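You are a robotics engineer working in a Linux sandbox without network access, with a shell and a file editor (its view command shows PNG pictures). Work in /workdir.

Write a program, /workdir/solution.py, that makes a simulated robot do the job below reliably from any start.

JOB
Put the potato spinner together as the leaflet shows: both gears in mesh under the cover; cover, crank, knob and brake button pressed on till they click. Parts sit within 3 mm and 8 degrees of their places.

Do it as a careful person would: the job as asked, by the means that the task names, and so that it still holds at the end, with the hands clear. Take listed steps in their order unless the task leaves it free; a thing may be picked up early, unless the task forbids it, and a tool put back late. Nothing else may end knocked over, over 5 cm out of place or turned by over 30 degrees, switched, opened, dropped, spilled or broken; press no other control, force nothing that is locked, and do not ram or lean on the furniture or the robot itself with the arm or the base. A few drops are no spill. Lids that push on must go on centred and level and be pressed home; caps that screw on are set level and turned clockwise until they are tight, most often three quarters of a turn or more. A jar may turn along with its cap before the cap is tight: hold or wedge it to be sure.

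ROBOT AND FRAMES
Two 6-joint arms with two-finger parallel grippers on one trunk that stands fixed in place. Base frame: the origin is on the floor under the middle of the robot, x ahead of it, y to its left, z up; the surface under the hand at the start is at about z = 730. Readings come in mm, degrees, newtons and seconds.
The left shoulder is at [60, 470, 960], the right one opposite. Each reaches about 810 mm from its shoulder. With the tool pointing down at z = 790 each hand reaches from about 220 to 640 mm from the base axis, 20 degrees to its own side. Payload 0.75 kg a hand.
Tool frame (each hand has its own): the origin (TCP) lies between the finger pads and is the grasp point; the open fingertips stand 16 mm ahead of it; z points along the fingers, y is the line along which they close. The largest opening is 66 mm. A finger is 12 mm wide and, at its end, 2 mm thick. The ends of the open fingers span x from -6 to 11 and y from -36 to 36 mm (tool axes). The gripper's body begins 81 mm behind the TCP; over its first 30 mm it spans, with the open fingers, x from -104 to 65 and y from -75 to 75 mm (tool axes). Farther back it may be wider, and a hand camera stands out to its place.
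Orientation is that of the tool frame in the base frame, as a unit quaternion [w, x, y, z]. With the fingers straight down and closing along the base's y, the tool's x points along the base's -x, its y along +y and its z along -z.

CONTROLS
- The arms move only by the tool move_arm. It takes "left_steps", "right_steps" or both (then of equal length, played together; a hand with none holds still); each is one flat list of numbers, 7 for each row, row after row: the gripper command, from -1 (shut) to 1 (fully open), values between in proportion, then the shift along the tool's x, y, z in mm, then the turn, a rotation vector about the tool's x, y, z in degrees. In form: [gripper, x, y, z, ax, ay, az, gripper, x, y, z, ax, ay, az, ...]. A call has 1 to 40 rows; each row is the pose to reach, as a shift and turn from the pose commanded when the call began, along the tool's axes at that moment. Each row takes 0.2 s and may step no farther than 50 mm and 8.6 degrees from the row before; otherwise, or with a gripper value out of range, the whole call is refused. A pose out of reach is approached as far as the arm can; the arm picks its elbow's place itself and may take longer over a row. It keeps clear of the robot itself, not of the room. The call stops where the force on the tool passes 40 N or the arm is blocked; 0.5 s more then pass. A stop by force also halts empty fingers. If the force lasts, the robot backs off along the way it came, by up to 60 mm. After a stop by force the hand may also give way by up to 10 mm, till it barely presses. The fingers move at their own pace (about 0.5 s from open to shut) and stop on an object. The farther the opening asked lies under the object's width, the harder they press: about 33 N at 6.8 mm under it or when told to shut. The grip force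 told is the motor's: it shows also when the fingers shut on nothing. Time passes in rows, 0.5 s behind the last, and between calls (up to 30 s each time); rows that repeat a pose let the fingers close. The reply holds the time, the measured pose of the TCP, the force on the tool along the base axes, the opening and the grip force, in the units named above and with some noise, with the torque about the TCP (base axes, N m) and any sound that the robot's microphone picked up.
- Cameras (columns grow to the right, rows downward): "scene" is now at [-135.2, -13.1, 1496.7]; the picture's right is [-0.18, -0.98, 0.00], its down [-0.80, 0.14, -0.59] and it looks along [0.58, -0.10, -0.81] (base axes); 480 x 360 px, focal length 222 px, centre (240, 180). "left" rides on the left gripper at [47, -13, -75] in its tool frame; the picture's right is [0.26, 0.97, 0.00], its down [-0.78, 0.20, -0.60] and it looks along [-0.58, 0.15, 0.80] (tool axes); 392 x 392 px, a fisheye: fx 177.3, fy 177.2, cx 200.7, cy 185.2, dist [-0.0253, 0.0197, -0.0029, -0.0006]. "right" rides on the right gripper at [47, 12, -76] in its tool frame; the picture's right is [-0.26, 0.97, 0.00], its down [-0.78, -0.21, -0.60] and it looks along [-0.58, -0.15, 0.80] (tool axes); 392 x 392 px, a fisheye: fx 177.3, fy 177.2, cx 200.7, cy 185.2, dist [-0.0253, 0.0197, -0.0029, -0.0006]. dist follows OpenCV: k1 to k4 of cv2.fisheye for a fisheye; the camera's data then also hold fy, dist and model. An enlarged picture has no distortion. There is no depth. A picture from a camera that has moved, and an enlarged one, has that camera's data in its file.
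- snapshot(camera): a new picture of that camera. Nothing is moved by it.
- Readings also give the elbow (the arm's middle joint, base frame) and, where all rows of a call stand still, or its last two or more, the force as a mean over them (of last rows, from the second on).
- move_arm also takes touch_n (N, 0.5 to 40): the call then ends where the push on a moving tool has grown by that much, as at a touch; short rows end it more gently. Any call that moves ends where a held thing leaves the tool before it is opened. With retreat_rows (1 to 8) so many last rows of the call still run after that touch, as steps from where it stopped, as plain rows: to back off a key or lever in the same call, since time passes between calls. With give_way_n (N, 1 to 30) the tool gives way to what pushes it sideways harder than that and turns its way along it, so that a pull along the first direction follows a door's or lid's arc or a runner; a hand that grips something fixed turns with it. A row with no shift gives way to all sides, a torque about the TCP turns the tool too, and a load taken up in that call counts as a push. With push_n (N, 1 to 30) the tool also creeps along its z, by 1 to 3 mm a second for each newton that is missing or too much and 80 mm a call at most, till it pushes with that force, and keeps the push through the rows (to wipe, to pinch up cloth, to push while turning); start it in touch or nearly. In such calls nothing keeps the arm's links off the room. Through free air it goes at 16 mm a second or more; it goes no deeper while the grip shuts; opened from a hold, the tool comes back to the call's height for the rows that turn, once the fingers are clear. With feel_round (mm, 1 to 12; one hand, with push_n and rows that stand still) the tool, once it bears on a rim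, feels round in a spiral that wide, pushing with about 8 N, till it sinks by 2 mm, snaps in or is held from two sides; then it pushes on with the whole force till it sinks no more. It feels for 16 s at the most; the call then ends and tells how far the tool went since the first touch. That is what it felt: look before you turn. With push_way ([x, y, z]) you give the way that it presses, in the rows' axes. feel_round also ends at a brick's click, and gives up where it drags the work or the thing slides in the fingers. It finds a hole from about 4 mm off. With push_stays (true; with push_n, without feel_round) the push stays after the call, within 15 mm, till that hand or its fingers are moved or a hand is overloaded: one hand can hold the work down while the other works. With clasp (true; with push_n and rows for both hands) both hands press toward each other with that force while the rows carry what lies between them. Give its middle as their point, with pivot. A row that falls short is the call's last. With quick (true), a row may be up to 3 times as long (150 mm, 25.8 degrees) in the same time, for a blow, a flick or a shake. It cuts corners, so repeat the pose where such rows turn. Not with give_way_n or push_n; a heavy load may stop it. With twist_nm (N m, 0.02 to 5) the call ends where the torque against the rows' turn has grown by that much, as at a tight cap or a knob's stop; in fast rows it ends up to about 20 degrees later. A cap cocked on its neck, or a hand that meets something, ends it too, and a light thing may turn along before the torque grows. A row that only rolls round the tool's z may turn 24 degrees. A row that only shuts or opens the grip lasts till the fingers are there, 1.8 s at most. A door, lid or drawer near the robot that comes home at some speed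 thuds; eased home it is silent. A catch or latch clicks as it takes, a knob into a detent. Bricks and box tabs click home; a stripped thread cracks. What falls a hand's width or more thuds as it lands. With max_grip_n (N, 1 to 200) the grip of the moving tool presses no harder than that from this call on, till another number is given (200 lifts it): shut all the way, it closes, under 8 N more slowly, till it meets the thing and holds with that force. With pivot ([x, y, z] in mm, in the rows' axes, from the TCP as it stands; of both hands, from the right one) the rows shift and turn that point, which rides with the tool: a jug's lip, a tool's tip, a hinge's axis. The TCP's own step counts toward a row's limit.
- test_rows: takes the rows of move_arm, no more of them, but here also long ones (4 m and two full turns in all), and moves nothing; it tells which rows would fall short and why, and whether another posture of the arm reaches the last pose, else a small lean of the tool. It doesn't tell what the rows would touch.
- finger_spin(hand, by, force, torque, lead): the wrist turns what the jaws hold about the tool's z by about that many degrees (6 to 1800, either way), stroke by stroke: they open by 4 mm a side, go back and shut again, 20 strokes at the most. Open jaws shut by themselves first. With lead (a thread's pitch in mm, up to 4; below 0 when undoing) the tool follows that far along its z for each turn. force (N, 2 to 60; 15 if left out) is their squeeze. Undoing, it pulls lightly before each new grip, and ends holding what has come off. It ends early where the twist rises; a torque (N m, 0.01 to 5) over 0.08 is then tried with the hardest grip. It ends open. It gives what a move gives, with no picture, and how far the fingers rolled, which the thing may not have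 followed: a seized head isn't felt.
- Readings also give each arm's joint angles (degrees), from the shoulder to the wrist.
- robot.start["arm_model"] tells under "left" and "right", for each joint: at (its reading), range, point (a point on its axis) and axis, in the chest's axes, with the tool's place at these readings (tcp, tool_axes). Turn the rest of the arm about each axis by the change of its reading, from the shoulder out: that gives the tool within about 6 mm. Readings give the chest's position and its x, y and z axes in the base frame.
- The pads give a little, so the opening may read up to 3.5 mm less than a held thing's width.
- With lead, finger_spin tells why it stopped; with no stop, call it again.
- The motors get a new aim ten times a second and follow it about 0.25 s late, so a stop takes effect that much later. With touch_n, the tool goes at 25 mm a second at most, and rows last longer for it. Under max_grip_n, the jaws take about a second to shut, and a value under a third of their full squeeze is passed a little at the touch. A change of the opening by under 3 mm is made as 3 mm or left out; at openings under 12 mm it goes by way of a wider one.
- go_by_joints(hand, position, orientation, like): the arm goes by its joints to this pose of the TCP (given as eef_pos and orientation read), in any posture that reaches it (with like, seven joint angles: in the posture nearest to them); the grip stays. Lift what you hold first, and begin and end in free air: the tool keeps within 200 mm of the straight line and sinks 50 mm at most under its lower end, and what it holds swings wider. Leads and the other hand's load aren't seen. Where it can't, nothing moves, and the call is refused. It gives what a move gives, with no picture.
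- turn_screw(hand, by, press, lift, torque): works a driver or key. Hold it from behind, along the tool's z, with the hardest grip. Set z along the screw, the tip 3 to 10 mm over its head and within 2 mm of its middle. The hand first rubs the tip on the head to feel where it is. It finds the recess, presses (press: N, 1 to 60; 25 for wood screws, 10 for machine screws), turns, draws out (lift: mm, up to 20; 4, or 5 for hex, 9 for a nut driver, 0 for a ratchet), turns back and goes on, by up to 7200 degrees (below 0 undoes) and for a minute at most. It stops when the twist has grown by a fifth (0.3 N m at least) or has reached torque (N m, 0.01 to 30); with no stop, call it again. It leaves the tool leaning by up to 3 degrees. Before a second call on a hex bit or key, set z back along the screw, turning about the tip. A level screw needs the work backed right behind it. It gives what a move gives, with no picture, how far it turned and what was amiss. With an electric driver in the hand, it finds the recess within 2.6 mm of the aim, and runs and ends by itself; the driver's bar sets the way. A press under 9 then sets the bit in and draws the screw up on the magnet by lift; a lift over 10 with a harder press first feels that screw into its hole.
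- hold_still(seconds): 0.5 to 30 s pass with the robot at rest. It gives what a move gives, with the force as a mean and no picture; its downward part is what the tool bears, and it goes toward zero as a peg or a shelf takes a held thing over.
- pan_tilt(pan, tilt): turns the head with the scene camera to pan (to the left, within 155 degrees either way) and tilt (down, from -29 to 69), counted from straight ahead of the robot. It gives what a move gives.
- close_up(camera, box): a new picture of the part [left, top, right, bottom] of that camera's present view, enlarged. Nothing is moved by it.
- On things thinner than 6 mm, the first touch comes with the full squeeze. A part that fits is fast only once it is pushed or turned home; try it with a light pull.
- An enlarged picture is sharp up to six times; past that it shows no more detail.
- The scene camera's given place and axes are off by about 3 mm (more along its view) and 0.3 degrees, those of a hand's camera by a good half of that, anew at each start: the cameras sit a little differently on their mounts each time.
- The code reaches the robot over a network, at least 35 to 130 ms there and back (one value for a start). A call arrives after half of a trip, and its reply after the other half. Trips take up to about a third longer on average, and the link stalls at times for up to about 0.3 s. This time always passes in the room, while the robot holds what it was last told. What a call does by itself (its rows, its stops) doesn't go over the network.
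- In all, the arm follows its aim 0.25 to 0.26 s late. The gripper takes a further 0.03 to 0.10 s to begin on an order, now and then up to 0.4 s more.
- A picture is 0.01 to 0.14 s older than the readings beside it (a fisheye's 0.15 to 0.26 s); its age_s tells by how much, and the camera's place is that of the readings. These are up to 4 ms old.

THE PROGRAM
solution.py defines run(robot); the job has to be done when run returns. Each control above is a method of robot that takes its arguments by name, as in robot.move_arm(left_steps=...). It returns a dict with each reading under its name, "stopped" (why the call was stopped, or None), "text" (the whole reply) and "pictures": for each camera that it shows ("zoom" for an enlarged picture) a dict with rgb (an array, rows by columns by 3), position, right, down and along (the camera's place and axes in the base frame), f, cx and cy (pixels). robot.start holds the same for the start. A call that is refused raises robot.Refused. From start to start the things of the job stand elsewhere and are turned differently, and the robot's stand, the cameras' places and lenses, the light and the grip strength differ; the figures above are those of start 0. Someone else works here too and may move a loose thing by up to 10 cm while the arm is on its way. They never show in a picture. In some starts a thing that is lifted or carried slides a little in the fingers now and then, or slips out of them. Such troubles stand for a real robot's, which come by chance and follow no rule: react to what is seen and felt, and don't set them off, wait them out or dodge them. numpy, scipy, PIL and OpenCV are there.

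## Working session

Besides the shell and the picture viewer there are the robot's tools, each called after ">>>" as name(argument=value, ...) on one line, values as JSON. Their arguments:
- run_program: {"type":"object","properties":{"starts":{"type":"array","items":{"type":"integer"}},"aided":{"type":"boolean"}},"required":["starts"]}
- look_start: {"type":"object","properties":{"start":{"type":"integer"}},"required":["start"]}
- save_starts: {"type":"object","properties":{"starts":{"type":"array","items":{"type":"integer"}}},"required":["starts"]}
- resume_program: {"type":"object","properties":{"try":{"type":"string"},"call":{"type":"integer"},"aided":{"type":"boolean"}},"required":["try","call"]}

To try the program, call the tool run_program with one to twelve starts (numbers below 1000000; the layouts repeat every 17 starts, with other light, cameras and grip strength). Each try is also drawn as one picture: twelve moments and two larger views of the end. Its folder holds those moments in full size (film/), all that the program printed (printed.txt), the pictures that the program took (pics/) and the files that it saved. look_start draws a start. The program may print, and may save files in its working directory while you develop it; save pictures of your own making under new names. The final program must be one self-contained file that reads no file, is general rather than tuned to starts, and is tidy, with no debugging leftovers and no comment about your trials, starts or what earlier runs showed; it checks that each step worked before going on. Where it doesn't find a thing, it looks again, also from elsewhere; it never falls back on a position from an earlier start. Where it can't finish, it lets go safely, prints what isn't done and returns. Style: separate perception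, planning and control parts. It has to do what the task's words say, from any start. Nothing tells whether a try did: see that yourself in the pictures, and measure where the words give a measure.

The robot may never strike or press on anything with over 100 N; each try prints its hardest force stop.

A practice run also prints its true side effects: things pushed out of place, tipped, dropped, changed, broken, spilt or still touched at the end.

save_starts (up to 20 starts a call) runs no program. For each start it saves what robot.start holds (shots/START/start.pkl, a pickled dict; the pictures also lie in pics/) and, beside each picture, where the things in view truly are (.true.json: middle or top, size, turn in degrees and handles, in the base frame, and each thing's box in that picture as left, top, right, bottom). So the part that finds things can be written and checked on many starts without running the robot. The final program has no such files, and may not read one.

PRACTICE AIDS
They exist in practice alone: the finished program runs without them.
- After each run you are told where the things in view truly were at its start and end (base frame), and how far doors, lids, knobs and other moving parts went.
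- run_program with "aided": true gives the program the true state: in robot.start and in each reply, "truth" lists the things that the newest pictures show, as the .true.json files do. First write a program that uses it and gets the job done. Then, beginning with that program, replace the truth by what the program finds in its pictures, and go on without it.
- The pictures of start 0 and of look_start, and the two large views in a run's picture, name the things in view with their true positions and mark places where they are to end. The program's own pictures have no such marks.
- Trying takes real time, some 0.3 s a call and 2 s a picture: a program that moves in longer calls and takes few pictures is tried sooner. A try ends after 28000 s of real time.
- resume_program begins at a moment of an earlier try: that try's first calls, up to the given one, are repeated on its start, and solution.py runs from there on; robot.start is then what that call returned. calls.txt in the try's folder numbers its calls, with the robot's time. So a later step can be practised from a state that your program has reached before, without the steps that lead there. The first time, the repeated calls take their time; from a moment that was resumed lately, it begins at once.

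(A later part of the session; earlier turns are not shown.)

```bash
cd /workdir; cat src/k_job.py
```

```text
from j_hand import *
# ============================================================================
# Control: the job
# ============================================================================

ATTEMPTS = 8
CRANK_PUSH = 15.0  # the most degrees by which the fingers turn the crank at one go
TOUR = [(0, 10), (70, 0), (-70, 0), (0, 30), (0, 0), (40, 30), (-40, 20)]  # roll and tilt of a hand as it calibrates
LOOKOUTS = [(270, 300), (270, 90), (270, -90), (270, -300), (500, -300), (500, -100), (500, 100), (500, 300)]


class Stuck(Exception):
    """The job cannot go on."""


class Job:
    """The spinner is built at `site`. The `fixed` parts are left where they are to make room for it, and `shifts` lists
    those that were moved. `whim` grows with each setback, so that a step is not tried twice in the same way."""

    def __init__(self, robot):
        self.link, self.bench = Link(robot), Bench()
        self.scene = Camera(self.link, "scene")
        self.hands = {side: Hand(self.link, side, self.bench) for side in ("left", "right")}
        self.linkages = {side: hand.arm.linkage for side, hand in self.hands.items()}
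        tools = np.array([hand.arm.tool[:3, 3] for hand in self.hands.values()])
        self.bench.table = Table(tools, np.zeros((0, 2)), self.scene.lens.eye)
        self.site, self.fixed, self.shifts = None, [BASKET, LID], []
        self.clicked, self.straight, self.whim = set(), False, 0.0

    def run(self):
        self.persist(self.calibrate)
        self.persist(self.make_room)
        for step in LEAFLET:
            self.persist(self.fit, step)
            if step.spot:
                self.persist(self.click, step)
            dev.checkpoint(self, step)  # dev
        self.persist(self.straighten)

    def persist(self, action, *arguments):
        """Looks round and does something; after a setback, frees the hands and begins it again in another way."""
        for attempt in range(ATTEMPTS):
            self.whim = 0.8 * min(attempt, 5)
            try:
                self.free_hands()
                self.look_round()
                return action(*arguments)
            except Setback as setback:
                print("Setback: %s." % setback)
                dev.setback(self, setback)  # dev
                reason = str(setback)
        raise Stuck(reason)

    def hand(self, side):
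        """One hand, with the other one out of its way."""
        for other, hand in self.hands.items():
            if other != side:
                hand.park()
        return self.hands[side]

    def hand_near(self, point):
        return self.hand(min(self.hands, key=lambda side: length(point - self.linkages[side].shoulder)))

    def free_hands(self):
        """Puts back what a hand still holds, and parks both arms."""
        for hand in self.hands.values():
            if hand.load and hand.arm.gap < 1.2:
                hand.load = None
            if hand.arm.tool[2, 3] < TABLE + 190:
                hand.arm.rise(25)
            if hand.load:
                hand.set_down(hand.source, looking=False)
            hand.arm.tip = shift(*FINGERTIP)
            hand.park()

    # Looking ----------------------------------------------------------------

    def look_round(self):
        """Checks that the parts stand where they were, and finds those that do not."""
        bench = self.bench
        view = self.scene.close_up(np.array([[x, y, TABLE] for x in (220, 720) for y in (-480, 480)]), 10)
        dev.overview(self, view)  # dev
        first = not bench.places
        for part in SEARCH_ORDER:
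            if part is bench.top or part not in bench.built:
                self.look_for(self.scene, view, part)
        if first and bench.places:
            kit = np.concatenate([apply(frame, part.skin) for part, frame in bench.things()])
            bench.table = Table(kit, bare_table(view, kit), view.eye)
        dev.surveyed(self)  # dev

    def look_for(self, camera, view, part, around=TABLE * UP, radius=np.inf):
        bench, known = self.bench, self.bench.places.get(part)
        thing, others = bench.whole(part), bench.others(*bench.group(part))
        if known is not None and bench.perched(part):
            return
        points = prospects(view, thing, others, around, radius)
        if known is not None:
            middle = apply(known, thing.shape.middle)
            hidden = view.hidden(apply(known, thing.skin), others).mean() > 0.3
            if hidden or any(length((point - middle)[:2]) < 16 for point in points):
                return
            points.append(np.r_[middle[:2], TABLE])
        frame = find(camera, thing, points, others)
        if frame is not None:
            frame = thing.resting(frame)
            bench.note(part, part.twin(frame, known) if known is not None and frame[2, 2] > 0.5 else frame, 5.0)
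        elif part not in bench.built:
            bench.forget(part)

    def seek(self, part, *first):
        """Makes sure that a part's place is known, if need be by looking over the table with the hands' cameras."""
        for x, y in (*first, *LOOKOUTS):
            if part in self.bench.places:
                return
            hand, point = self.hand("left" if y > 0 else "right"), np.array([x, y, TABLE])
            tool = vantage(hand.arm.linkage, self.bench.relief(), point, 190, roll=30 * self.whim)
            if tool is not None:
                hand.travel(tool)
                self.look_for(hand.camera, hand.camera.snapshot(), part, point, 250)
        if part not in self.bench.places:
            raise Setback("the %s is nowhere to be seen" % part.name)

    def seek_on_spinner(self, hand, step):
        """Looks for a part that may have dropped onto the lid or the cover, from where the hand is."""
        bench, part, view, lid = self.bench, step.part, hand.camera.snapshot(), self.bench.places[LID][:3, 3]
        levels = [lid + COVER_HEIGHT * UP, lid] if COVER in bench.built else [lid]
        points = [point for level in levels for point in prospects(view, part, bench.others(), level, LID.radius)]
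        seat = apply(bench.seat(step), part.shape.middle * [1, 1, 0])
        frame = find(hand.camera, part, [*points, seat], bench.others())
        if frame is not None:
            bench.places[part] = frame

    def calibrate(self):
        """Each hand looks at the parts near it from several sides, to learn how far its readings are off."""
        bench = self.bench
        for side, linkage in self.linkages.items():
            hand = self.hand(side)
            near = sorted(bench.places, key=lambda part: length(bench.places[part][:3, 3] - linkage.shoulder))
            plain = [part for part in near if part in (LID, COVER, LARGE_GEAR)][:1]
            parts = plain * 3 + [part for part in near if part not in [*plain, BOWL]][:3] + [BOWL]
            for part, (roll, tilt) in list(zip(parts, TOUR))[len(hand.camera.sightings):]:
                if part in bench.places:
                    middle = apply(bench.places[part], part.shape.middle)
                    tool = vantage(linkage, bench.relief(), middle, 70 + 0.6 * part.radius, roll, tilt)
                    if tool is not None:
                        hand.travel(tool)
                        hand.sight(part, 14, 6)

    # Moving parts -----------------------------------------------------------

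    def fetch(self, part, goal, coming=(), to_seat=False):
        """Brings a part into a hand that can set it at a goal or, if other things are `coming`, aside for now."""
        bench = self.bench
        for _ in range(8):
            self.seek(part)
            later = Relief([*bench.things(part), *coming], bench.table) if coming else None
            move = next_move(self.linkages, part, bench.places[part], goal(), bench.relief(part), self.whim, later)
            dev.planned(part, move)  # dev
            if move is None:
                raise Setback("there is no way to get hold of the %s" % part.name)
            hand = self.hand(move.side)
            if move.final and to_seat:
                hand.travel(raised(move.goal @ move.hold, 50))
                hand.sight_base(part)
            if hand.pick(part, move):
                if move.final:
                    return hand, move.goal
                hand.set_down(move.goal)
        raise Setback("the %s does not come to hand" % part.name)

    def make_room(self):
        """Chooses where to build, clears that site and sets the bowl there."""
        bench = self.bench
        for part in PARTS:
            self.seek(part)
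        if self.site is None:
            point = best_site(self.linkages, bench.relief(), bench.places, self.fixed)
            self.site = shift(*point) @ turn(z=easiest_heading(self.linkages, bench.places, point))
        dev.note('SITE', self.site[:2, 3], heading(self.site[:3, 0]))  # dev
        plan = seats(self.site)
        for part in PARTS[3:]:
            spinner = [(other, plan[other]) for other in PARTS[:PARTS.index(part)]]
            if part not in self.fixed and in_the_way(self.linkages, bench.table, part, bench.places[part], spinner):
                self.shifts.append(part)
                if self.shifts.count(part) > 3:
                    self.fixed.append(part)
                    self.site = None
                    raise Setback("the %s cannot be moved aside" % part.name)
                hand, goal = self.fetch(part, lambda: plan[part], spinner)
                hand.set_down(goal)
        if length((bench.places[BOWL] - self.site)[:2, 3]) > 15:
            self.free_hands()
            self.look_round()
            hand, goal = self.fetch(BOWL, lambda: self.site)
            hand.set_down(goal)
        bench.note(BOWL, pose([*bench.places[BOWL][:2, 3], TABLE], self.site[:3, :3]))

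    # Putting together -------------------------------------------------------

    def fit(self, step):
        """Sets a part on its seat, and checks that it sits there. A part that is lost may be on its seat or near it."""
        bench, self.link.snaps = self.bench, 0
        if step.part not in bench.places and LID in bench.built:
            hand = self.hand_near(bench.seat(step)[:3, 3])
            if self.review(hand, step, roll=wrap(110 * self.whim, 240)):
                return
            self.seek_on_spinner(hand, step)
        elif self.whim > 1 and step.part.colour and step.part in bench.places and not bench.perched(step.part):
            self.seek(step.part, apply(bench.forget(step.part), step.part.shape.middle)[:2])
        hand, like = self.fetch(step.part, lambda: bench.seat(step), to_seat=True)
        self.insert(hand, step, like)
        hand.let_go()
        if not self.review(hand, step, roll=hand.arm.joints[5]):
            raise Setback("the %s is not on its seat" % step.part.name)

    def insert(self, hand, step, like):
        """Lowers the load onto its seat. Where it does not go on, it is lifted and aimed anew."""
        bench, arm, part = self.bench, hand.arm, step.part
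        hand.travel(hand.goal(bench.seat(step, like), step.entry + (100 if part is BASKET else 45)))
        hand.sight_load()
        tool = hand.goal(bench.seat(step, like))
        if np.isinf(trouble(arm.linkage, bench.relief(), tool[None], min(WIDEST, arm.gap + 14), 30)[0]):
            raise Setback("the %s sits askew in the fingers" % part.name)
        for _ in range(3):
            if not arm.lower(hand.goal(bench.seat(step, like), step.entry + 11)):
                hand.check_load()
                raise Setback("something is in the way of the %s" % part.name)
            if LID in bench.built:
                hand.sight(LID)
            hand.sight_load()
            seat = bench.seat(step, like)
            arm.work_in(hand.goal(seat), step.entry, 1.5 if part.period else 0.0)
            hand.sight_load()
            miss = difference(hand.carried, seat)
            dev.note('   INSERTED', part.name, miss.round(1))  # dev
            if miss[2] < SEATED:
                return
            arm.ease()
            arm.rise(step.entry + 15 - miss[2])
        raise Setback("the %s does not go on" % part.name)

    def review(self, hand, step, roll):
        """Tells whether a part is seen on its seat; if so, it counts as built."""
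        bench, part = self.bench, step.part
        bench.places[part] = bench.seat(step)
        middle = apply(bench.places[part], part.shape.middle)
        tool = vantage(hand.arm.linkage, bench.relief(), middle, 65 + 0.5 * part.radius, roll)
        hand.travel(raised(hand.arm.tool, 30) if tool is None else tool)
        if part not in bench.built:
            bench.built.append(part)
        top, level = bench.top, seats(shift(z=TABLE))[bench.top]
        whole = hand.locate(bench.whole(top), bench.places[top], bench.others(*bench.built), 6, 6)
        if whole.score > LOCKED:
            bench.refine(top, whole.frame)
        if part is KNOB:
            hand.sight_turn(CRANK)
        seat = bench.places[part]
        fit = whole if part is top else hand.locate(part, seat, bench.others(part), 4, 6)
        found = part.twin(fit.frame, seat)
        miss = difference(found, settled(seat, level) if part is top else seat)
        dev.reviewed(self, step, miss)  # dev
        bench.note(top, settled(bench.places[top], level))
        if fit.score > LOCKED + 0.05 and length(miss[:2]) < 3.5 and abs(miss[2]) < SEATED and length(miss[3:5]) < 5:
            bench.places[part] = bench.places[part] @ turn(z=miss[5])
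            return True
        bench.built.remove(part)
        bench.forget(part)
        if part is top and fit.score > LOCKED:
            bench.places[part] = found
        return False

    def click(self, step):
        """Presses a part home, and again what is heard to come undone. A part that stays silent is looked at anew."""
        bench, link, part = self.bench, self.link, step.part
        if part not in bench.built:
            self.fit(step)
        if link.snaps or any(self.press(step, most) for most in (26, 33, 36)):
            self.clicked.add(part)
        elif not self.review(self.hand_near(bench.places[part][:3, 3]), step, roll=0.0):
            raise Setback("the %s has come off its seat" % part.name)
        while link.pops:
            link.pops -= 1
            for earlier in LEAFLET:
                if earlier.part in self.clicked and self.press(earlier, 26):
                    break

    def press(self, step, most):
        """Presses on a part with the tips of the shut fingers, with at most this force. Tells whether it clicked."""
        bench = self.bench
        point, relief = apply(bench.places[step.part], step.spot), bench.relief()
        pokes = {side: poke(linkage, relief, point) for side, linkage in self.linkages.items()}
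        side = min(pokes, key=lambda side: pokes[side][2])
        (tool, corner, cost), hand = pokes[side], self.hand(side)
        dev.note('POKE', step.part.name, side, cost)  # dev
        if np.isinf(cost):
            raise Setback("no hand gets at the %s" % step.part.name)
        arm, snaps = hand.arm, self.link.snaps
        hand.travel(raised(tool, 45))
        hand.sight_base(step.part)
        tool = shift(*(apply(bench.places[step.part], step.spot) - point)) @ tool
        arm.grip(0)
        arm.tip = corner
        arm.lower(raised(tool, 9))
        arm.touch_down(tool, 1.5, steer=False)
        way, total = -UP - step.slant * bench.places[step.base][:3, 0], 0.0
        while self.link.snaps == snaps:
            if length(arm.force) >= most or arm.miss(tool)[2] >= 6 or total >= 1.8 * most:
                break
            total += 2.5
            if not arm.lean(2.5 * way):
                total = 0.0
                break
            dev.descending(arm, arm.miss(tool))  # dev
        arm.lean(-(total + 3) * way)
        arm.rise(30)
        arm.tip = shift(*FINGERTIP)
        bench.note(LID, settled(bench.places[LID], bench.anchors[LID][0]))
        return self.link.snaps > snaps

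    def straighten(self):
        """Turns the crank till it points straight outward, by shutting the fingers on the knob where that is to go.
        What one push leaves undone is added to the next as a `lead`."""
        bench, lead, last = self.bench, 0.0, np.inf

        def aim():
            crank = bench.places[CRANK]
            angle = np.clip(twist(bench.places[LID], crank) + lead, -CRANK_PUSH, CRANK_PUSH)
            return levelled(crank) @ turn(z=-angle) @ inverse(crank) @ bench.places[KNOB]

        for push in range(16):
            costs = {side: trouble(linkage, bench.relief(KNOB), aim() @ STRADDLE.holds, WIDEST, HOVER)
                     for side, linkage in self.linkages.items()}
            side = min(costs, key=lambda side: costs[side].min())
            hand, hold = self.hand(side), STRADDLE.holds[costs[side].argmin()]
            hand.travel(raised(aim() @ hold, 40))
            hand.sight_base(KNOB)
            angle = twist(bench.places[LID], bench.places[CRANK])
            dev.note('STRAIGHTEN', side, round(angle, 1), 'lead', round(lead, 1), dev.truths([LID, CRANK]))  # dev
            self.straight = abs(angle) < 1.5 + push / 5
            if self.straight:
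                return
            if np.isinf(costs[side].min()):
                break
            if abs(last) < CRANK_PUSH:
                lead = np.clip(lead + 0.8 * angle, -6, 6)
            knob, last = aim(), angle
            if hand.arm.lower(knob @ hold):
                hand.arm.grip(STRADDLE.width - 2)
                hand.arm.grip(STRADDLE.opening)
                change = knob @ inverse(bench.places[KNOB])
                bench.places.update({part: change @ bench.places[part] for part in (CRANK, KNOB)})
            hand.arm.rise(30)
        raise Setback("the crank does not turn outward")

    def finish(self):
        """Leaves the hands empty and clear, and prints what is not done."""
        for _ in range(3):
            try:
                self.free_hands()
                break
            except Setback as setback:
                print("Setback: %s." % setback)
        undone = ["the %s is not on" % step.part.name for step in LEAFLET if step.part not in self.bench.built]
        undone += ["the %s was not heard to click" % step.part.name for step in LEAFLET
                   if step.spot and step.part in self.bench.built and step.part not in self.clicked]
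        if not undone and not self.straight:
            undone.append("the crank was not seen to point straight outward")
        print("Not done: %s." % "; ".join(undone) if undone else "The spinner is together.")


def run(robot):
    job = Job(robot)
    try:
        job.run()
    except Stuck as reason:
        print("Giving up: %s." % reason)
    finally:
        job.finish()
```

```bash
cd /workdir; cat src/i_plan.py; grep -v "^      " runs/050_start253/out.txt | cut -c1-210 | head -70
```

```text
from f_space import *
import hooks as dev  # dev
# ============================================================================
# Planning: which hand takes which part, how, and where it goes
# ============================================================================

HOVER = 60.0  # the height from which a hand comes straight down
REGRIP = 2.5  # the trouble of setting a part down and taking it anew


class Move:
    """An arm takes a part at `source` by `hold` and sets it down at `goal`, a stop on the way unless `final`."""

    def __init__(self, side, source, grip, hold, goal, final):
        self.side, self.source, self.grip, self.hold, self.goal, self.final = side, source, grip, hold, goal, final


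def hold_costs(linkages, relief, part, frames):
    """For each pose of the part, arm and way to hold it: the least trouble, and the twin pose that has it."""
    twins = np.asarray(frames)[:, None, None] @ part.twins[:, None]
    costs = np.stack([np.concatenate([trouble(linkage, relief, twins @ grip.holds, grip.opening, HOVER) + grip.cost
                                      for grip in part.grips], axis=-1) for linkage in linkages.values()], axis=1)
    return costs.min(axis=2), costs.argmin(axis=2)


def next_move(linkages, part, frame, goal, relief, whim=0.0, later=None):
    """The first move on the easiest way to a goal, with up to two regrips. `whim` widens the choice and adds chance.
    With `later`, the relief that is to come, the part is only set aside for now, where it will be easy to take."""
    taking, twins = hold_costs(linkages, relief, part, [frame])
    taking += whim * np.random.default_rng().random(taking.shape)
    ending, end_twins = hold_costs(linkages, later or relief, part, [goal])
    ending[..., [grip.makeshift for grip, _ in part.ways]] = np.inf
    ahead = np.minimum(ending[0], 30) if later else ending[0]
    if later:
        ending[:] = np.inf
    direct = np.min(taking + ending) <= REGRIP + whim
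    stops = [] if direct else free_stops(linkages, later or relief, part, frame, 9 + int(8 * whim))
    if stops:
        stopping, stop_twins = hold_costs(linkages, later or relief, part, stops)
        for _ in range(2):
            by_stop = stopping + REGRIP + np.min(stopping + ahead, axis=(1, 2), keepdims=True)
            ahead = np.minimum(ahead, by_stop.min(axis=0))
        ending, end_twins = np.r_[ending, by_stop], np.r_[end_twins, stop_twins]
    total = taking + ending
    end, arm, way = np.unravel_index(total.argmin(), total.shape)
    dev.cost = total.min()  # dev
    if np.isinf(total.min()):
        return None
    return Move(list(linkages)[arm], frame @ part.twins[twins[0, arm, way]], *part.ways[way],
                [goal, *stops][end] @ part.twins[end_twins[end, arm, way]], bool(later) or end == 0)


def poke(linkage, relief, point):
    """The easiest pose in which the shut fingers press on a point, the corner that touches it, and the trouble."""
    turns = [(azimuth, tilt) for azimuth in range(0, 360, 15) for tilt in TILTS]
    corners = [shift(*FINGERTIP) @ shift(5 * np.sign(tilt)) for _, tilt in turns]
    tools = np.array([shift(*point) @ turn(z=azimuth) @ turn(y=-tilt) @ DOWN @ inverse(corner)
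                      for (azimuth, tilt), corner in zip(turns, corners)])
    cost = trouble(linkage, relief, raised(tools, 2), 0, HOVER) + (linkage.joints(tools)[:, 5] / 120) ** 2
    return tools[cost.argmin()], corners[cost.argmin()], cost.min()


def free_stops(linkages, relief, part, frame, count):
    """Poses, no less upright than `frame`, in which the part can be set down at some points of free table."""
    points = np.mgrid[250:640:15, -450:450:15].reshape(2, -1).T.astype(float)
    room, inset = relief.room(points), relief.inset(points)
    reach = np.array([np.linalg.norm(points - linkage.shoulder[:2], axis=1) for linkage in linkages.values()])
    merit = np.minimum(np.minimum(room, inset - 15) - part.radius, 50) - np.maximum(reach.max(axis=0) - 600, 0) / 8
    merit[(room < part.radius + 12) | (inset < min(part.radius + 25, 80))] = -np.inf
    stops, stands = [], [stand for rest in part.rests if rest[2, 2] > frame[2, 2] - 0.5 for stand in part.stands(rest)]
    while count and np.isfinite(merit.max()):
        point, count = points[merit.argmax()], count - 1
        merit[np.linalg.norm(points - point, axis=1) < 70] = -np.inf
        stops += [shift(*point, TABLE) @ stand for stand in stands]
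    return stops


def vantage(linkage, relief, point, distance, roll=0.0, tilt=0.0):
    """A pose from which the hand's camera sees a point, as near to that roll and tilt as is easy."""
    turns = [(azimuth, lean) for azimuth in range(0, 360, 15) for lean in range(0, 51, 10)]
    tools = np.array([shift(*point) @ turn(z=azimuth) @ turn(y=-lean) @ DOWN @ shift(-10, 0, -distance)
                      for azimuth, lean in turns])
    cost = trouble(linkage, relief, tools, WIDEST, 0)
    cost += ((linkage.joints(tools)[:, 5] - roll) / 30) ** 2 + ((np.array(turns)[:, 1] - tilt) / 15) ** 2
    cost[relief.clearance(relief.doubtful, tools, FINGERTIP[None]) < 15] = np.inf
    return tools[cost.argmin()] if np.isfinite(cost.min()) else None


def seats(bowl):
    """Where every part belongs when the bowl is at this pose."""
    frames = {BOWL: bowl}
    for step in LEAFLET:
        frames[step.part] = frames[step.base] @ step.seat
    return frames


def easiest_heading(linkages, places, site):
    """The direction in which the finished spinner should point, for all steps to be easy."""
    headings = np.arange(0, 360, 10.0)
    layouts = [seats(shift(*site) @ turn(z=angle)) for angle in headings]
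    total = np.zeros(len(headings))
    for part in PARTS[1:]:
        if part in places:
            taking = hold_costs(linkages, None, part, [places[part]])[0]
            ending = hold_costs(linkages, None, part, [layout[part] for layout in layouts])[0]
            regrip = taking.min() + REGRIP * (5 if part is LID else 1.4)
            total += np.minimum(np.min(np.minimum(taking, regrip) + ending, axis=(1, 2)), 50)
    return headings[np.argmin(total + 0.5 * (np.roll(total, 1) + np.roll(total, -1)))]


def gap_to(part, frame, points):
    """The free width between a part and a spinner that stands at these points."""
    skin = apply(frame, part.skin[::3])[:, :2]
    return np.linalg.norm(np.asarray(points)[..., None, :2] - skin, axis=-1).min(axis=-1) - LID.radius


def best_site(linkages, relief, places, fixed):
    """Where to build: within easy reach of both arms, and with few parts to be moved and none of the fixed ones."""
    points = np.r_[places[BOWL][None, :2, 3], np.mgrid[320:600:10, -160:160:10].reshape(2, -1).T]
    inset = relief.inset(points)
    cost = np.where(inset > 75, 1 + np.maximum(110 - inset, 0) / 15, np.inf)
    cost[0] = 0
    for linkage in linkages.values():
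        cost += (np.maximum(np.linalg.norm(points - linkage.shoulder[:2], axis=1) - 575, 0) / 42) ** 2
    for part in PARTS[1:]:
        if part in places:
            gap = gap_to(part, places[part], points)
            if part in fixed:
                cost[1:] += np.where(gap[1:] < 18, np.inf, np.clip((35 - gap[1:]) / 20, 0, 1))
            else:
                cost += 1.8 * np.clip((55 - gap) / 30, 0, 1)
    return np.r_[points[cost.argmin()], TABLE]


def in_the_way(linkages, table, part, frame, spinner):
    """Whether a part must go before the spinner, a list of parts with their poses, is built."""
    gap = gap_to(part, frame, spinner[0][1][:3, 3])
    if not 22 < gap < 110:
        return gap <= 22
    free, beside = (hold_costs(linkages, Relief(things, table), part, [frame])[0].min() for things in ([], spinner))
    return beside > free + (0.9 if part in (CRANK, KNOB) else REGRIP)
3 LOOK v1 t 8 cpu 0
4 scene recognise lid v2 score 0.75 n 560 share 1.00 [ 538.8 -238.3  742.3] tilt [-0.4  0.3] yaw 13.6
5 scene recognise basket v3 score 0.78 n 1060 share 1.00 [521.3 347.3 731.6] tilt [-0.5 -0.1] yaw 90.4
6 scene recognise bowl v4 score 0.65 n 748 share 1.00 [493.2  47.2 734.4] tilt [-0.   0.1] yaw 7.5
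7 scene recognise bowl v5 score 0.34 n 615 share 1.00 [ 478.5 -550.5  729.7] tilt [-0.1  0.3] yaw -0.0
8 scene recognise bowl v6 score 0.30 n 685 share 1.00 [ 410.3 -448.8  729.7] tilt [-0.2 -0. ] yaw -0.0
9 scene recognise bowl v7 score 0.32 n 622 share 1.00 [681.7  87.8 730.9] tilt [0.  0.2] yaw 0.0
10 scene recognise cover v8 score 0.83 n 201 share 1.00 [329.6 301.1 727.2] tilt [0.1 0.1] yaw 163.3
11 scene recognise large gear v9 score 0.81 n 350 share 1.00 [304.8 129.  730.5] tilt [-0.   0.1] yaw -2.4
12 scene recognise small gear v10 score 0.80 n 186 share 1.00 [315.9 -67.9 730.7] tilt [-0.1  0. ] yaw 12.0
12 scene recognise small gear v11 score 0.79 n 139 share 1.00 [312.9 -67.4 745.5] tilt [ 0.2 -0.1] yaw -108.0
12 scene recognise small gear v12 score 0.57 n 154 share 1.00 [303.9 -66.5 745.9] tilt [57.2 -3.2] yaw -92.5
12 scene recognise small gear v13 score 0.57 n 159 share 1.00 [313.3 -71.7 746.4] tilt [ 1.  57.3] yaw -0.8
12 scene recognise small gear v14 score 0.57 n 154 share 1.00 [303.7 -66.5 745.9] tilt [57.2 -2.4] yaw -92.4
13 scene recognise knob v15 score 0.78 n 78 share 1.00 [ 268.2 -209.8  739.7] tilt [45.3 34.5] yaw -142.6
13 scene recognise knob v16 score 0.51 n 87 share 1.00 [ 280.8 -191.7  729.3] tilt [-0.1 -0.2] yaw 7.5
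13 scene recognise knob v17 score 0.38 n 87 share 1.00 [ 281.7 -192.7  763.6] tilt [0.1 0.3] yaw -172.5
14 scene recognise brake button v18 score 0.75 n 76 share 1.00 [ 380.4 -144.8  728.7] tilt [-0.4  0.3] yaw 7.5
14 scene recognise brake button v19 score 0.57 n 71 share 1.00 [ 392.7 -148.9  741. ] tilt [-52.9  22. ] yaw 176.0
14 scene recognise brake button v20 score 0.56 n 72 share 1.00 [ 382.6 -145.5  752.5] tilt [ 0.2 -0.2] yaw -172.5
15 scene recognise crank v21 score 0.79 n 153 share 1.00 [323.3  13.2 730.2] tilt [-0.   0.1] yaw 140.8
15 scene recognise crank v22 score 0.47 n 119 share 1.00 [316.2   8.6 743.8] tilt [38.3 42.6] yaw 138.0
15 scene recognise crank v23 score 0.47 n 128 share 1.00 [326.2  19.8 742.7] tilt [-35.8 -44.7] yaw 141.3
17 l sight cover v24 score 0.77 n 300 share 1.00 [316.  311.2 728. ] tilt [3.8 0.1] yaw 163.0 d [-13.6  10.   -2.   -0.1   3.8  -0.3]
19 l sight cover v25 score 0.76 n 314 share 1.00 [332.9 301.3 730.8] tilt [0.4 1.9] yaw 159.1 d [ 1.1 -1.6  0.7 -1.7  0.2 -0.4]
22 l sight cover v26 score 0.78 n 352 share 1.00 [333.4 299.5 730.9] tilt [0.7 0.4] yaw 159.3 d [ 0.4 -3.2  0.7  0.7  0.5  0.1]
25 l sight large gear v27 score 0.80 n 875 share 1.00 [308.8 132.  733.2] tilt [-0.4  0.1] yaw -5.4 d [ 4.   3.   3.2 -0.1 -0.4 -3. ]
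27 l sight basket v28 score 0.70 n 2134 share 0.97 [527.4 343.  731.4] tilt [0.4 0.3] yaw 87.3 d [ 6.1 -4.4  1.4 -0.3  0.4 -3.1]
29 l sight crank v29 score 0.74 n 408 share 1.00 [324.4  15.5 730.7] tilt [-0.6  0.1] yaw 137.6 d [ 1.1  2.3  0.7 -0.  -0.6 -3.2]
31 l sight bowl v30 score 0.63 n 689 share 0.88 [497.   44.7 730.1] tilt [-0.2 -0.4] yaw 7.5 d [ 3.9 -2.4  0.1  0.4 -0.2  0. ]
34 r sight lid v31 score 0.73 n 502 share 0.97 [ 535.7 -230.   741.4] tilt [ 0.8 -2.3] yaw 10.5 d [-3.1  8.3 -1.6  2.3  0.8 -3.1]
36 r sight lid v32 score 0.74 n 548 share 0.96 [ 536.8 -240.4  743. ] tilt [-0.6  0.5] yaw 12.0 d [-1.6 -1.4  0.1 -0.6 -0.6 -0.1]
39 r sight lid v33 score 0.77 n 565 share 0.97 [ 536.  -239.7  742.9] tilt [-0.4 -0.3] yaw 13.0 d [-0.6 -0.2 -0.3  0.4 -0.   0.4]
41 r sight knob v34 score 0.74 n 297 share 1.00 [ 266.5 -210.9  741.7] tilt [45.3 34.5] yaw -145.8 d [-1.8 -1.1  0.8 -0.1 -0.5 -0.1]
43 r sight brake button v35 score 0.74 n 331 share 1.00 [ 378.1 -146.9  731.5] tilt [0.3 0.5] yaw 7.5 d [-2.2 -2.1  1.5 -0.5  0.3  0. ]
45 r sight small gear v36 score 0.74 n 739 share 1.00 [316.9 -70.3 732.7] tilt [-0.1  0.4] yaw 11.0 d [ 1.  -2.4  2.7 -0.4 -0.1 -1. ]
47 r sight bowl v37 score 0.49 n 733 share 0.93 [496.2  43.4 731.1] tilt [0.8 0.5] yaw 7.9 d [-0.3 -1.3  1.1 -0.7  0.9 -0. ]
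57 LOOK v38 t 96 cpu 12
SITE [470.   0.] 100.0
58 LOOK v39 t 96 cpu 14
MOVE bowl left final w3 0.1 [406.8  56.7 819.3] tilt [ 5.6 -1.1] yaw -96.1 > [455.8  89.2 817.9] tilt [ 1.  -5.9] yaw -170.0
61 l sight bowl v40 score 0.69 n 386 share 0.80 [497.5  42.9 729.8] tilt [ 0.2 -0.1] yaw 8.9 d [ 1.6 -1.8 -1.2  0.6 -0.1  0. ]
70 l sight bowl v41 score 0.67 n 354 share 0.67 [497.5  44.  729.5] tilt [ 0.1 -0. ] yaw 9.1 d [-0.   0.3 -0.4 -0.1 -0.1  0. ]
   down [-0.   0.5  0.5  0.1  0.   0.3] [ 1. -2.  2.]
   gap 2.6
87 l held bowl v42 score 0.70 n 334 [491.7  43.  748.4] tilt [3.3 0.5] yaw 84.5 d [-6.  -2.5  1.3 -0.8  3.1  0. ] gap 2.6
89 l held bowl v43 score 0.68 n 330 [470.1  -9.6 774.2] tilt [-2.4 -1.5] yaw 9.7 d [-1.1 -0.4 -0.   2.2 -1.7  0. ] gap 2.6
113 LOOK v44 t 165 cpu 17
MOVE basket left final w23 1.1 [526.2 343.3 804.5] tilt [17.1  8.9] yaw -152.5 > [469.9   2.3 814.6] tilt [ 12.6 -15. ] yaw 130.0
116 l sight bowl v45 score 0.19 n 458 share 0.87 [465.7   6.  727.9] tilt [ 0.2 -0.1] yaw 100.0 d [-5.8  5.5 -2.1  0.1  0.2 -0. ]
SETBACK 116 the bowl is not where it was || bowl [531, 11] y34 t0 z730 | basket [520, 350] y-180 t0 z730 | lid [536, -234] y13 t0 z730 | small gear [314, -64] y12 t0 z730 | large gear [304, 132] y-92 t0 z730 | 
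126 LOOK v46 t 186 cpu 20
127 scene recognise bowl v47 score 0.65 n 725 share 1.00 [529.7   7.9 734.1] tilt [-0.1  0.1] yaw 7.5
128 scene recognise bowl v48 score 0.32 n 621 share 1.00 [ 477.8 -538.2  730.1] tilt [-0.2  0. ] yaw 7.5
129 scene recognise bowl v49 score 0.30 n 687 share 1.00 [ 410.1 -449.5  729.2] tilt [0. 0.] yaw -0.0
130 scene recognise bowl v50 score 0.31 n 578 share 1.00 [752.2 152.3 730.2] tilt [ 0.  -0.2] yaw 7.5
131 scene recognise bowl v51 score 0.67 n 724 share 1.00 [529.    7.9 734.7] tilt [-0.1  0.1] yaw 7.5
MOVE basket left final w23 3.3 [524.6 338.7 803. ] tilt [15.1 24.1] yaw 57.4 > [522.6  10.3 813.1] tilt [26.9 -9.8] yaw -20.0
135 l sight bowl v52 score 0.56 n 727 share 0.76 [532.7   5.7 730.7] tilt [ 0.1 -0.4] yaw 100.0 d [ 3.7 -2.3  0.7  0.4  0.1 -0. ]
137 l sight basket v53 score 0.68 n 2268 share 0.88 [527.1 342.6 729.8] tilt [-0.1  0.1] yaw 88.8 d [-0.8 -1.7 -1.   0.1 -0.4  1.3]
145 l sight basket v54 score 0.64 n 1707 share 0.67 [527.4 342.7 729.4] tilt [0.3 0. ] yaw 88.9 d [ 0.  -0.4 -0.6 -0.   0.3  0. ]
   down [ 0.3  0.2  0.1  0.2 -0.1  0.3] [ 4. -1.  1.]
   gap 21.2
160 l held basket v55 score 0.72 n 1200 [525.2 347.1 752.6] tilt [ 0.4 -0.5] yaw 179.1 d [-1.3  1.3 -0.6  0.2  0.1  0.1] gap 21.2
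163 l held basket v56 score 0.72 n 1192 [536.5   4.5 871.3] tilt [-1.1  0.7] yaw 100.8 d [-1.1 -0.8  0.1 -0.1 -0.   0.1] gap 21.2
176 l held basket v57 score 0.71 n 1184 [532.    5.  759.6] tilt [ 0.2 -0.4] yaw 100.0 d [-0.3  0.1 -0.   0.   0.  -0. ] gap 21.2
190 l held basket v58 score 0.74 n 1180 [533.4   4.9 740.9] tilt [0.2 0.1] yaw 99.9 d [ 0.1  0.2 -0.1  0.2  0.4  0.2] gap 21.2
   INSERTED basket [ 1.1 -0.2 -0.6 -0.1  0.2 -0.2]
201 l sight basket v59 score 0.66 n 2256 share 0.96 [533.7   5.7 741.5] tilt [-0.2  0.5] yaw 100.2 d [ 1.4  0.6 -0.  -0.5 -0.2  0.2]
   REVIEW basket [ 0.   0.   0.5 -0.5 -0.2 -0. ] bowl [531, 11] y34 t0 z730 | basket [532, 11] y101 t0 z741
```

```bash
cd /workdir; cat src/d_parts.py; cat dev/t58.py
```

```text
from b_shapes import *
# ============================================================================
# The kit: its parts, how they can be held and where each one belongs
# ============================================================================

TABLE = 730.0
PLATFORM_EDGE, PLATFORM_TOP = 182.0, 835.0  # the robot's own stand
PLATFORM_BLOCK = Shape(prism(oblong(300, 600), TABLE, PLATFORM_TOP)), shift(PLATFORM_EDGE - 300)
WIDEST = 66.0
DOWN = turn(y=180)
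FINGERTIP = np.array([1.5, 0.0, 16.0])
TILTS, WIDE_TILTS, UPENDING = range(-40, 41, 10), range(-100, 101, 10), (-140, -130, 130, 140)


def finger_shape(gap, margin=0.0):
    """Both fingers in the tool's frame."""
    def ring(half_width, thickness, x, setback, z, side):
        return oblong(half_width + margin, thickness / 2 + margin) + [x, side * (gap / 2 + setback + thickness / 2)], z
    middle, tip = FINGERTIP[0], FINGERTIP[2] + margin
    return Shape(*[loft(ring(24, 22, 0, 4, -75, side), ring(28, 22, 0, 4, -48, side),
                        ring(6, 1.5, middle, 0, tip, side), ring(-margin, -2 * margin, middle, 0, tip, side))
                   for side in (1, -1)])


class Grip:
    """The fingers close across `width` mm round the z axis of `frame`, with their lowest corner at its origin.
    A makeshift grip serves only to move the part about on the table."""

    def __init__(self, frame, width, azimuths, tilts=TILTS, cost=0.0, makeshift=False):
        self.width, self.opening = width, min(WIDEST, width + 14)
        self.cost, self.makeshift = cost + makeshift, makeshift
        self.holds = np.array([frame @ self._hold(azimuth, tilt) for azimuth in azimuths for tilt in tilts])

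    @staticmethod
    def _hold(azimuth, tilt):
        rise = 5 * abs(np.cos(np.radians(tilt))) + 6 * abs(np.sin(np.radians(tilt)))
        return shift(z=rise) @ turn(z=azimuth) @ turn(y=-tilt) @ DOWN @ shift(*(5 * UP - FINGERTIP))


class Part:
    """`period` is the turn after which it fits again (0: any turn). `rests` are its poses on the table, the usual one
    first. Teeth and spokes look the same after each `pitch` degrees, so that only the `key`, a square, tells how it
    is turned. A grip may `squeeze` it to that share of its width."""

    def __init__(self, name, shape, period, grips, colour=None, rests=(np.eye(4),), hull=None, key=None, pitch=None,
                 squeeze=None):
        self.name, self.shape, self.period, self.grips, self.colour = name, shape, period, grips, colour
        self.rests, self.hull, self.key, self.pitch = rests, hull or shape, key, pitch
        self.held = [shape, Shape(*[rings * [1, squeeze, 1] for rings in shape.lofts])] if squeeze else [shape]
        self.skin = self.hull.skin(max(4.0, self.hull.radius / 10))
        self.twins = np.array([turn(z=angle) for angle in np.arange(0, 360, period or 15)])
        self.ways = [(grip, hold) for grip in grips for hold in grip.holds]
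        self.radius = np.linalg.norm(apply(self.stands(rests[0])[0], self.hull.points)[:, :2], axis=1).max()

    def looks_round(self, frame):
        return not self.period and abs(frame[2, 2]) > 0.5

    def stands(self, rest):
        """The poses, each turned another way, in which the part rests like this with its middle over the origin."""
        centred = shift(*-apply(rest, self.hull.middle)[:2]) @ rest
        period = (self.period or 1) if abs(rest[2, 2]) > 0.5 else 360
        return [turn(z=angle) @ centred for angle in range(0, period, 15)]

    def resting(self, frame):
        """The nearest pose in which the part rests on the table."""
        rests = [shift(z=TABLE) @ rest @ twin for rest in self.rests for twin in self.twins]
        return settled(frame, min(rests, key=lambda rest: length(rest[2, :3] - frame[2, :3])))

    def twin(self, frame, like):
        """Of the poses in which the part fits as it does in `frame`, the one turned most like another."""
        relative = frame[:3, :3].T @ like[:3, :3]
        angle = np.degrees(np.arctan2(relative[1, 0] - relative[0, 1], relative[0, 0] + relative[1, 1]))
        return frame @ turn(z=angle - wrap(angle, self.period) if self.period else angle)


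def square_post(half_width, bottom, top, chamfer):
    side = oblong(1, 1)
    return loft((side * half_width, bottom), (side * half_width, top - 2), (side * (half_width - chamfer), top),
                (side * 0, top))


def pin(radius, bottom, top, at):
    return lathe((radius, bottom), (radius, top - 1.2), (radius - 1.3, top), (0, top), at=at, sides=24)


GEAR_SPAN, CRANK_SPAN, SOCKET, HANDLE = 45.8, 46.0, (-12.05, -62.1), (-56.1, 0)
BOWL_RIM = (92.0, 94.0)

SPINDLE = Shape(lathe((11.5, 2.3), (11.5, 77.6), (6.1, 77.6), (6.1, 89.5), (0, 89.5)),
                square_post(4.1, 89.5, 104, 1.25))
BASKET_WALL = lathe((68.4, 0), (70.4, 0), (80, 70), (76.5, 70), (68.4, 0), sides=48)
BASKET_FLOOR = [*(lathe((r + 2.5, 2.3), (r - 2.5, 2.3)) for r in 23.2 + 9.9 * np.arange(5)),
                *(apply(turn(z=angle), loft((oblong(66, 2.1), 2.3), (oblong(0, 0), 2.3)))
                  for angle in range(0, 180, 30))]
BOWL_FLOOR = [lathe((76.2, 2.5), (64.4, 2.5), sides=64),
              lathe((15.2, 5), (15.2, 11), (4, 11), (4, 18), (1.3, 21.2), (0, 21.2))]
COVER_OUTLINE, COVER_HEIGHT = pear_outline(38.5, 23.6, GEAR_SPAN), 24.0
CRANK_SECTION = rounded(5.4, 7.8, 1.2)
GEAR_POST = [lathe((9.9, 9.8), (9.9, 21), (0, 21)), square_post(6, 21, 34, 1.4)]
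LARGE_TEETH = gear_outline(24, [(27.1, 1.9), (30, 1.65), (32, 0.63)], 7.5)
SMALL_TEETH, TOOTH_GAPS = gear_outline(12, [(12.05, 1.81), (15, 1.59), (17, 0.6)]), (15, 45, 75)

BOWL = Part(
    "bowl", Shape(*BOWL_FLOOR, lathe(BOWL_RIM, (90, 94), sides=64)), period=0,
    grips=[Grip(shift(0, 88.6, 72) @ turn(x=-6), 3, (0, 180))],
    hull=Shape(*BOWL_FLOOR, lathe((80, 0), (82, 0), BOWL_RIM, (90, 94), (80, 0), sides=48)))
BASKET = Part(
    "basket", Shape(BASKET_WALL, *SPINDLE.lofts, *BASKET_FLOOR), period=90,
    grips=[Grip(shift(z=56), 23, range(0, 90, 15))],
    hull=Shape(BASKET_WALL, *SPINDLE.lofts, lathe((0, 0), (69, 0), (69, 2.3), (0, 2.3))),
    key=Shape(SPINDLE.lofts[1]), pitch=30)
LID = Part(
    "lid", Shape(lathe((6.5, -2.1), (95, -2.1), (95, 0), (11.8, 0), (11.8, 3), (6.5, 3), (6.5, -2.1), sides=64),
                 lathe((86, -13), (88, -13), (88, -2.1), sides=64),
                 lathe((11.9, 0), (11.9, 3.3), (0, 3.3), at=(GEAR_SPAN, 0)), pin(3.95, 3.3, 22.2, (GEAR_SPAN, 0)),
                 lathe((12.8, 0), (12.8, 9.6), (9.6, 9.6), (9.6, 0.1), (0, 0.1), at=SOCKET),
                 prism(oblong(5.4, 24.6), 0, 24.5, at=HANDLE)), period=360,
    grips=[Grip(shift(*HANDLE, 4), 11, (90, 270)), Grip(shift(*HANDLE, 5), 49, (0, 180), cost=2.5),
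           Grip(shift(*SOCKET, 1), 25.5, range(0, 360, 30), cost=5)],
    rests=[shift(z=13)])
SMALL_GEAR = Part(
    "small gear", Shape(prism(SMALL_TEETH, 0, 9.7),
                        loft((circle(9.93), 9.7), (circle(9.93), 16), (square(4.29), 16), (square(4.29), 9.7))),
    period=90,
    grips=[Grip(shift(z=1), 33, TOOTH_GAPS), Grip(shift(z=0.5), 33, TOOTH_GAPS, (-50, 50), makeshift=True),
           Grip(shift(z=-2), 33, TOOTH_GAPS, (-90, 90, -180, *UPENDING), makeshift=True)],
    colour="yellow", key=Shape(loft((oblong(4.29, 4.29), 16), (oblong(4.29, 4.29), 2))), pitch=30,
    rests=[np.eye(4), shift(z=16) @ DOWN, *(shift(z=16.55) @ turn(y=-90) @ turn(z=gap) for gap in TOOTH_GAPS)])
LARGE_GEAR = Part(
    "large gear", Shape(prism(LARGE_TEETH, 0, 9.8), *GEAR_POST), period=90,
    grips=[Grip(shift(z=11.5), 20, range(0, 90, 15))],
    colour="orange", key=Shape(GEAR_POST[1]), pitch=15)
COVER = Part(
    "cover", Shape(loft((COVER_OUTLINE, 0), (COVER_OUTLINE, COVER_HEIGHT), (unit(COVER_OUTLINE) * 10.8, COVER_HEIGHT),
                        (unit(COVER_OUTLINE) * 10.8, COVER_HEIGHT - 2))), period=360,
    grips=[Grip(shift(-43, 0, 5), 53.5, (0, 180), range(-30, 31, 10)),
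           Grip(shift(24.6, 0, 17), 28, (90, 270), makeshift=True)],
    colour="teal", squeeze=0.955)
CRANK = Part(
    "crank", Shape(lathe((0, 0), (13, 0), (13, 15), (12.05, 16), (0, 16)),
                   apply(shift(z=6.2) @ turn(y=90),
                         loft((CRANK_SECTION, 8), (CRANK_SECTION, 40), (CRANK_SECTION * 0.85, CRANK_SPAN))),
                   lathe((0, 0), (8.9, 0), (8.9, 12), (0, 12), at=(CRANK_SPAN, 0)), pin(4, 12, 28.1, (CRANK_SPAN, 0))),
    period=360,
    grips=[Grip(shift(z=3), 26, (-15, 0, 15, 165, 180, 195)),
           Grip(shift(CRANK_SPAN, 0, 16), 8, range(0, 360, 30), makeshift=True),
           Grip(shift(CRANK_SPAN, 0, 15), 8, (90, 270), (-60, -50, 50, 60), makeshift=True),
           *(Grip(shift(z=8) @ turn(x=roll) @ shift(z=-8), 16, (0, 180), makeshift=True) for roll in (90, -90))],
    colour="black", rests=[np.eye(4), *(shift(z=13) @ turn(y=5) @ turn(x=roll) for roll in (90, -90))])
KNOB = Part(
    "knob", Shape(lathe((4.5, 12), (4.5, 1.05), (5.6, 0), (10.96, 0), (10.96, 17.3), (13.5, 23.8), (13.5, 30),
                        (10, 34), (0, 34))), period=0,
    grips=[Grip(shift(z=19.5), 27, (0,), WIDE_TILTS), Grip(shift(z=15.5), 27, (0,), UPENDING, makeshift=True),
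           Grip(shift(z=17) @ turn(y=84) @ shift(z=-6), 34, (90, 270), makeshift=True)],
    colour="teal", rests=[shift(z=12.7) @ turn(y=-84) @ shift(z=-17), np.eye(4), shift(z=34) @ DOWN])
BUTTON = Part(
    "brake button", Shape(lathe((0, 0), (9, 0), (9, 11), (12, 11), (12, 22), (9, 24), (0, 24))), period=0,
    grips=[Grip(shift(z=11), 24, (0,), WIDE_TILTS), Grip(shift(z=6), 24, (0,), UPENDING, makeshift=True)],
    colour="red", rests=[np.eye(4), shift(z=12) @ turn(y=-90), shift(z=24) @ DOWN])
STRADDLE = Grip(shift(z=22), 27, (-20, 0, 20, 160, 180, 200))  # round the knob, across the crank
PARTS = [BOWL, BASKET, LID, SMALL_GEAR, LARGE_GEAR, COVER, CRANK, KNOB, BUTTON]


class Step:
    """A part goes onto its base at `seat`, and engages `entry` mm above that. It clicks when it is pressed at `spot`;
    `slant` leans that press along the base's -x, so that a long lever pries nothing off."""

    def __init__(self, part, base, seat, entry, spot=None, slant=0.0):
        self.part, self.base, self.seat, self.entry, self.spot, self.slant = part, base, seat, entry, spot, slant


LEAFLET = [Step(BASKET, BOWL, shift(z=11), 10),
           Step(LID, BASKET, shift(z=88), 21),
           Step(SMALL_GEAR, BASKET, shift(z=91), 13),
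           Step(LARGE_GEAR, LID, shift(GEAR_SPAN, 0, 3.2), 18.8),
           Step(COVER, LID, shift(GEAR_SPAN, 0, 0), 15.5, spot=(-25, 0, COVER_HEIGHT)),
           Step(CRANK, LARGE_GEAR, shift(z=22), 12, spot=(0, 0, 16)),
           Step(KNOB, CRANK, shift(CRANK_SPAN, 0, 12), 16, spot=(2.5, 0, 34), slant=0.4),
           Step(BUTTON, LID, shift(*SOCKET, 0), 9.6, spot=(0, 0, 24))]
from world import *
from k_job import *
import pickle,d_parts
class U(pickle.Unpickler):
    def persistent_load(s,k): return None if k=='robot' else {p.name:p for p in d_parts.PARTS}[k]
    def find_class(s,m,n):
        import k_job
        if m=='whole':return getattr(k_job,n)
        return super().find_class(m,n)
if __name__=='__main__':
    job=U(open('/workdir/runs/041_start139/ck1038.pkl','rb')).load();b=job.bench;h=job.hands['right'];L=h.arm.linkage
    b.places[KNOB]=b.seat(LEAFLET[6]);print(b.places[KNOB][:3,3],h.arm.offsets)
    T=vantage(L,b.relief(),apply(b.places[KNOB],KNOB.shape.middle),65+.5*KNOB.radius,-89);print(fmt(T),L.joints(T))
    S=L.tool(np.array([72,43,67,-68,46,-89.])+h.arm.offsets)
    for j in route(L,b.relief(),S,T,np.r_[GRIPPER, finger_shape(WIDEST).skin(10.0)]):print(j.round(),L.tool(j)[:3,3].round())
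```

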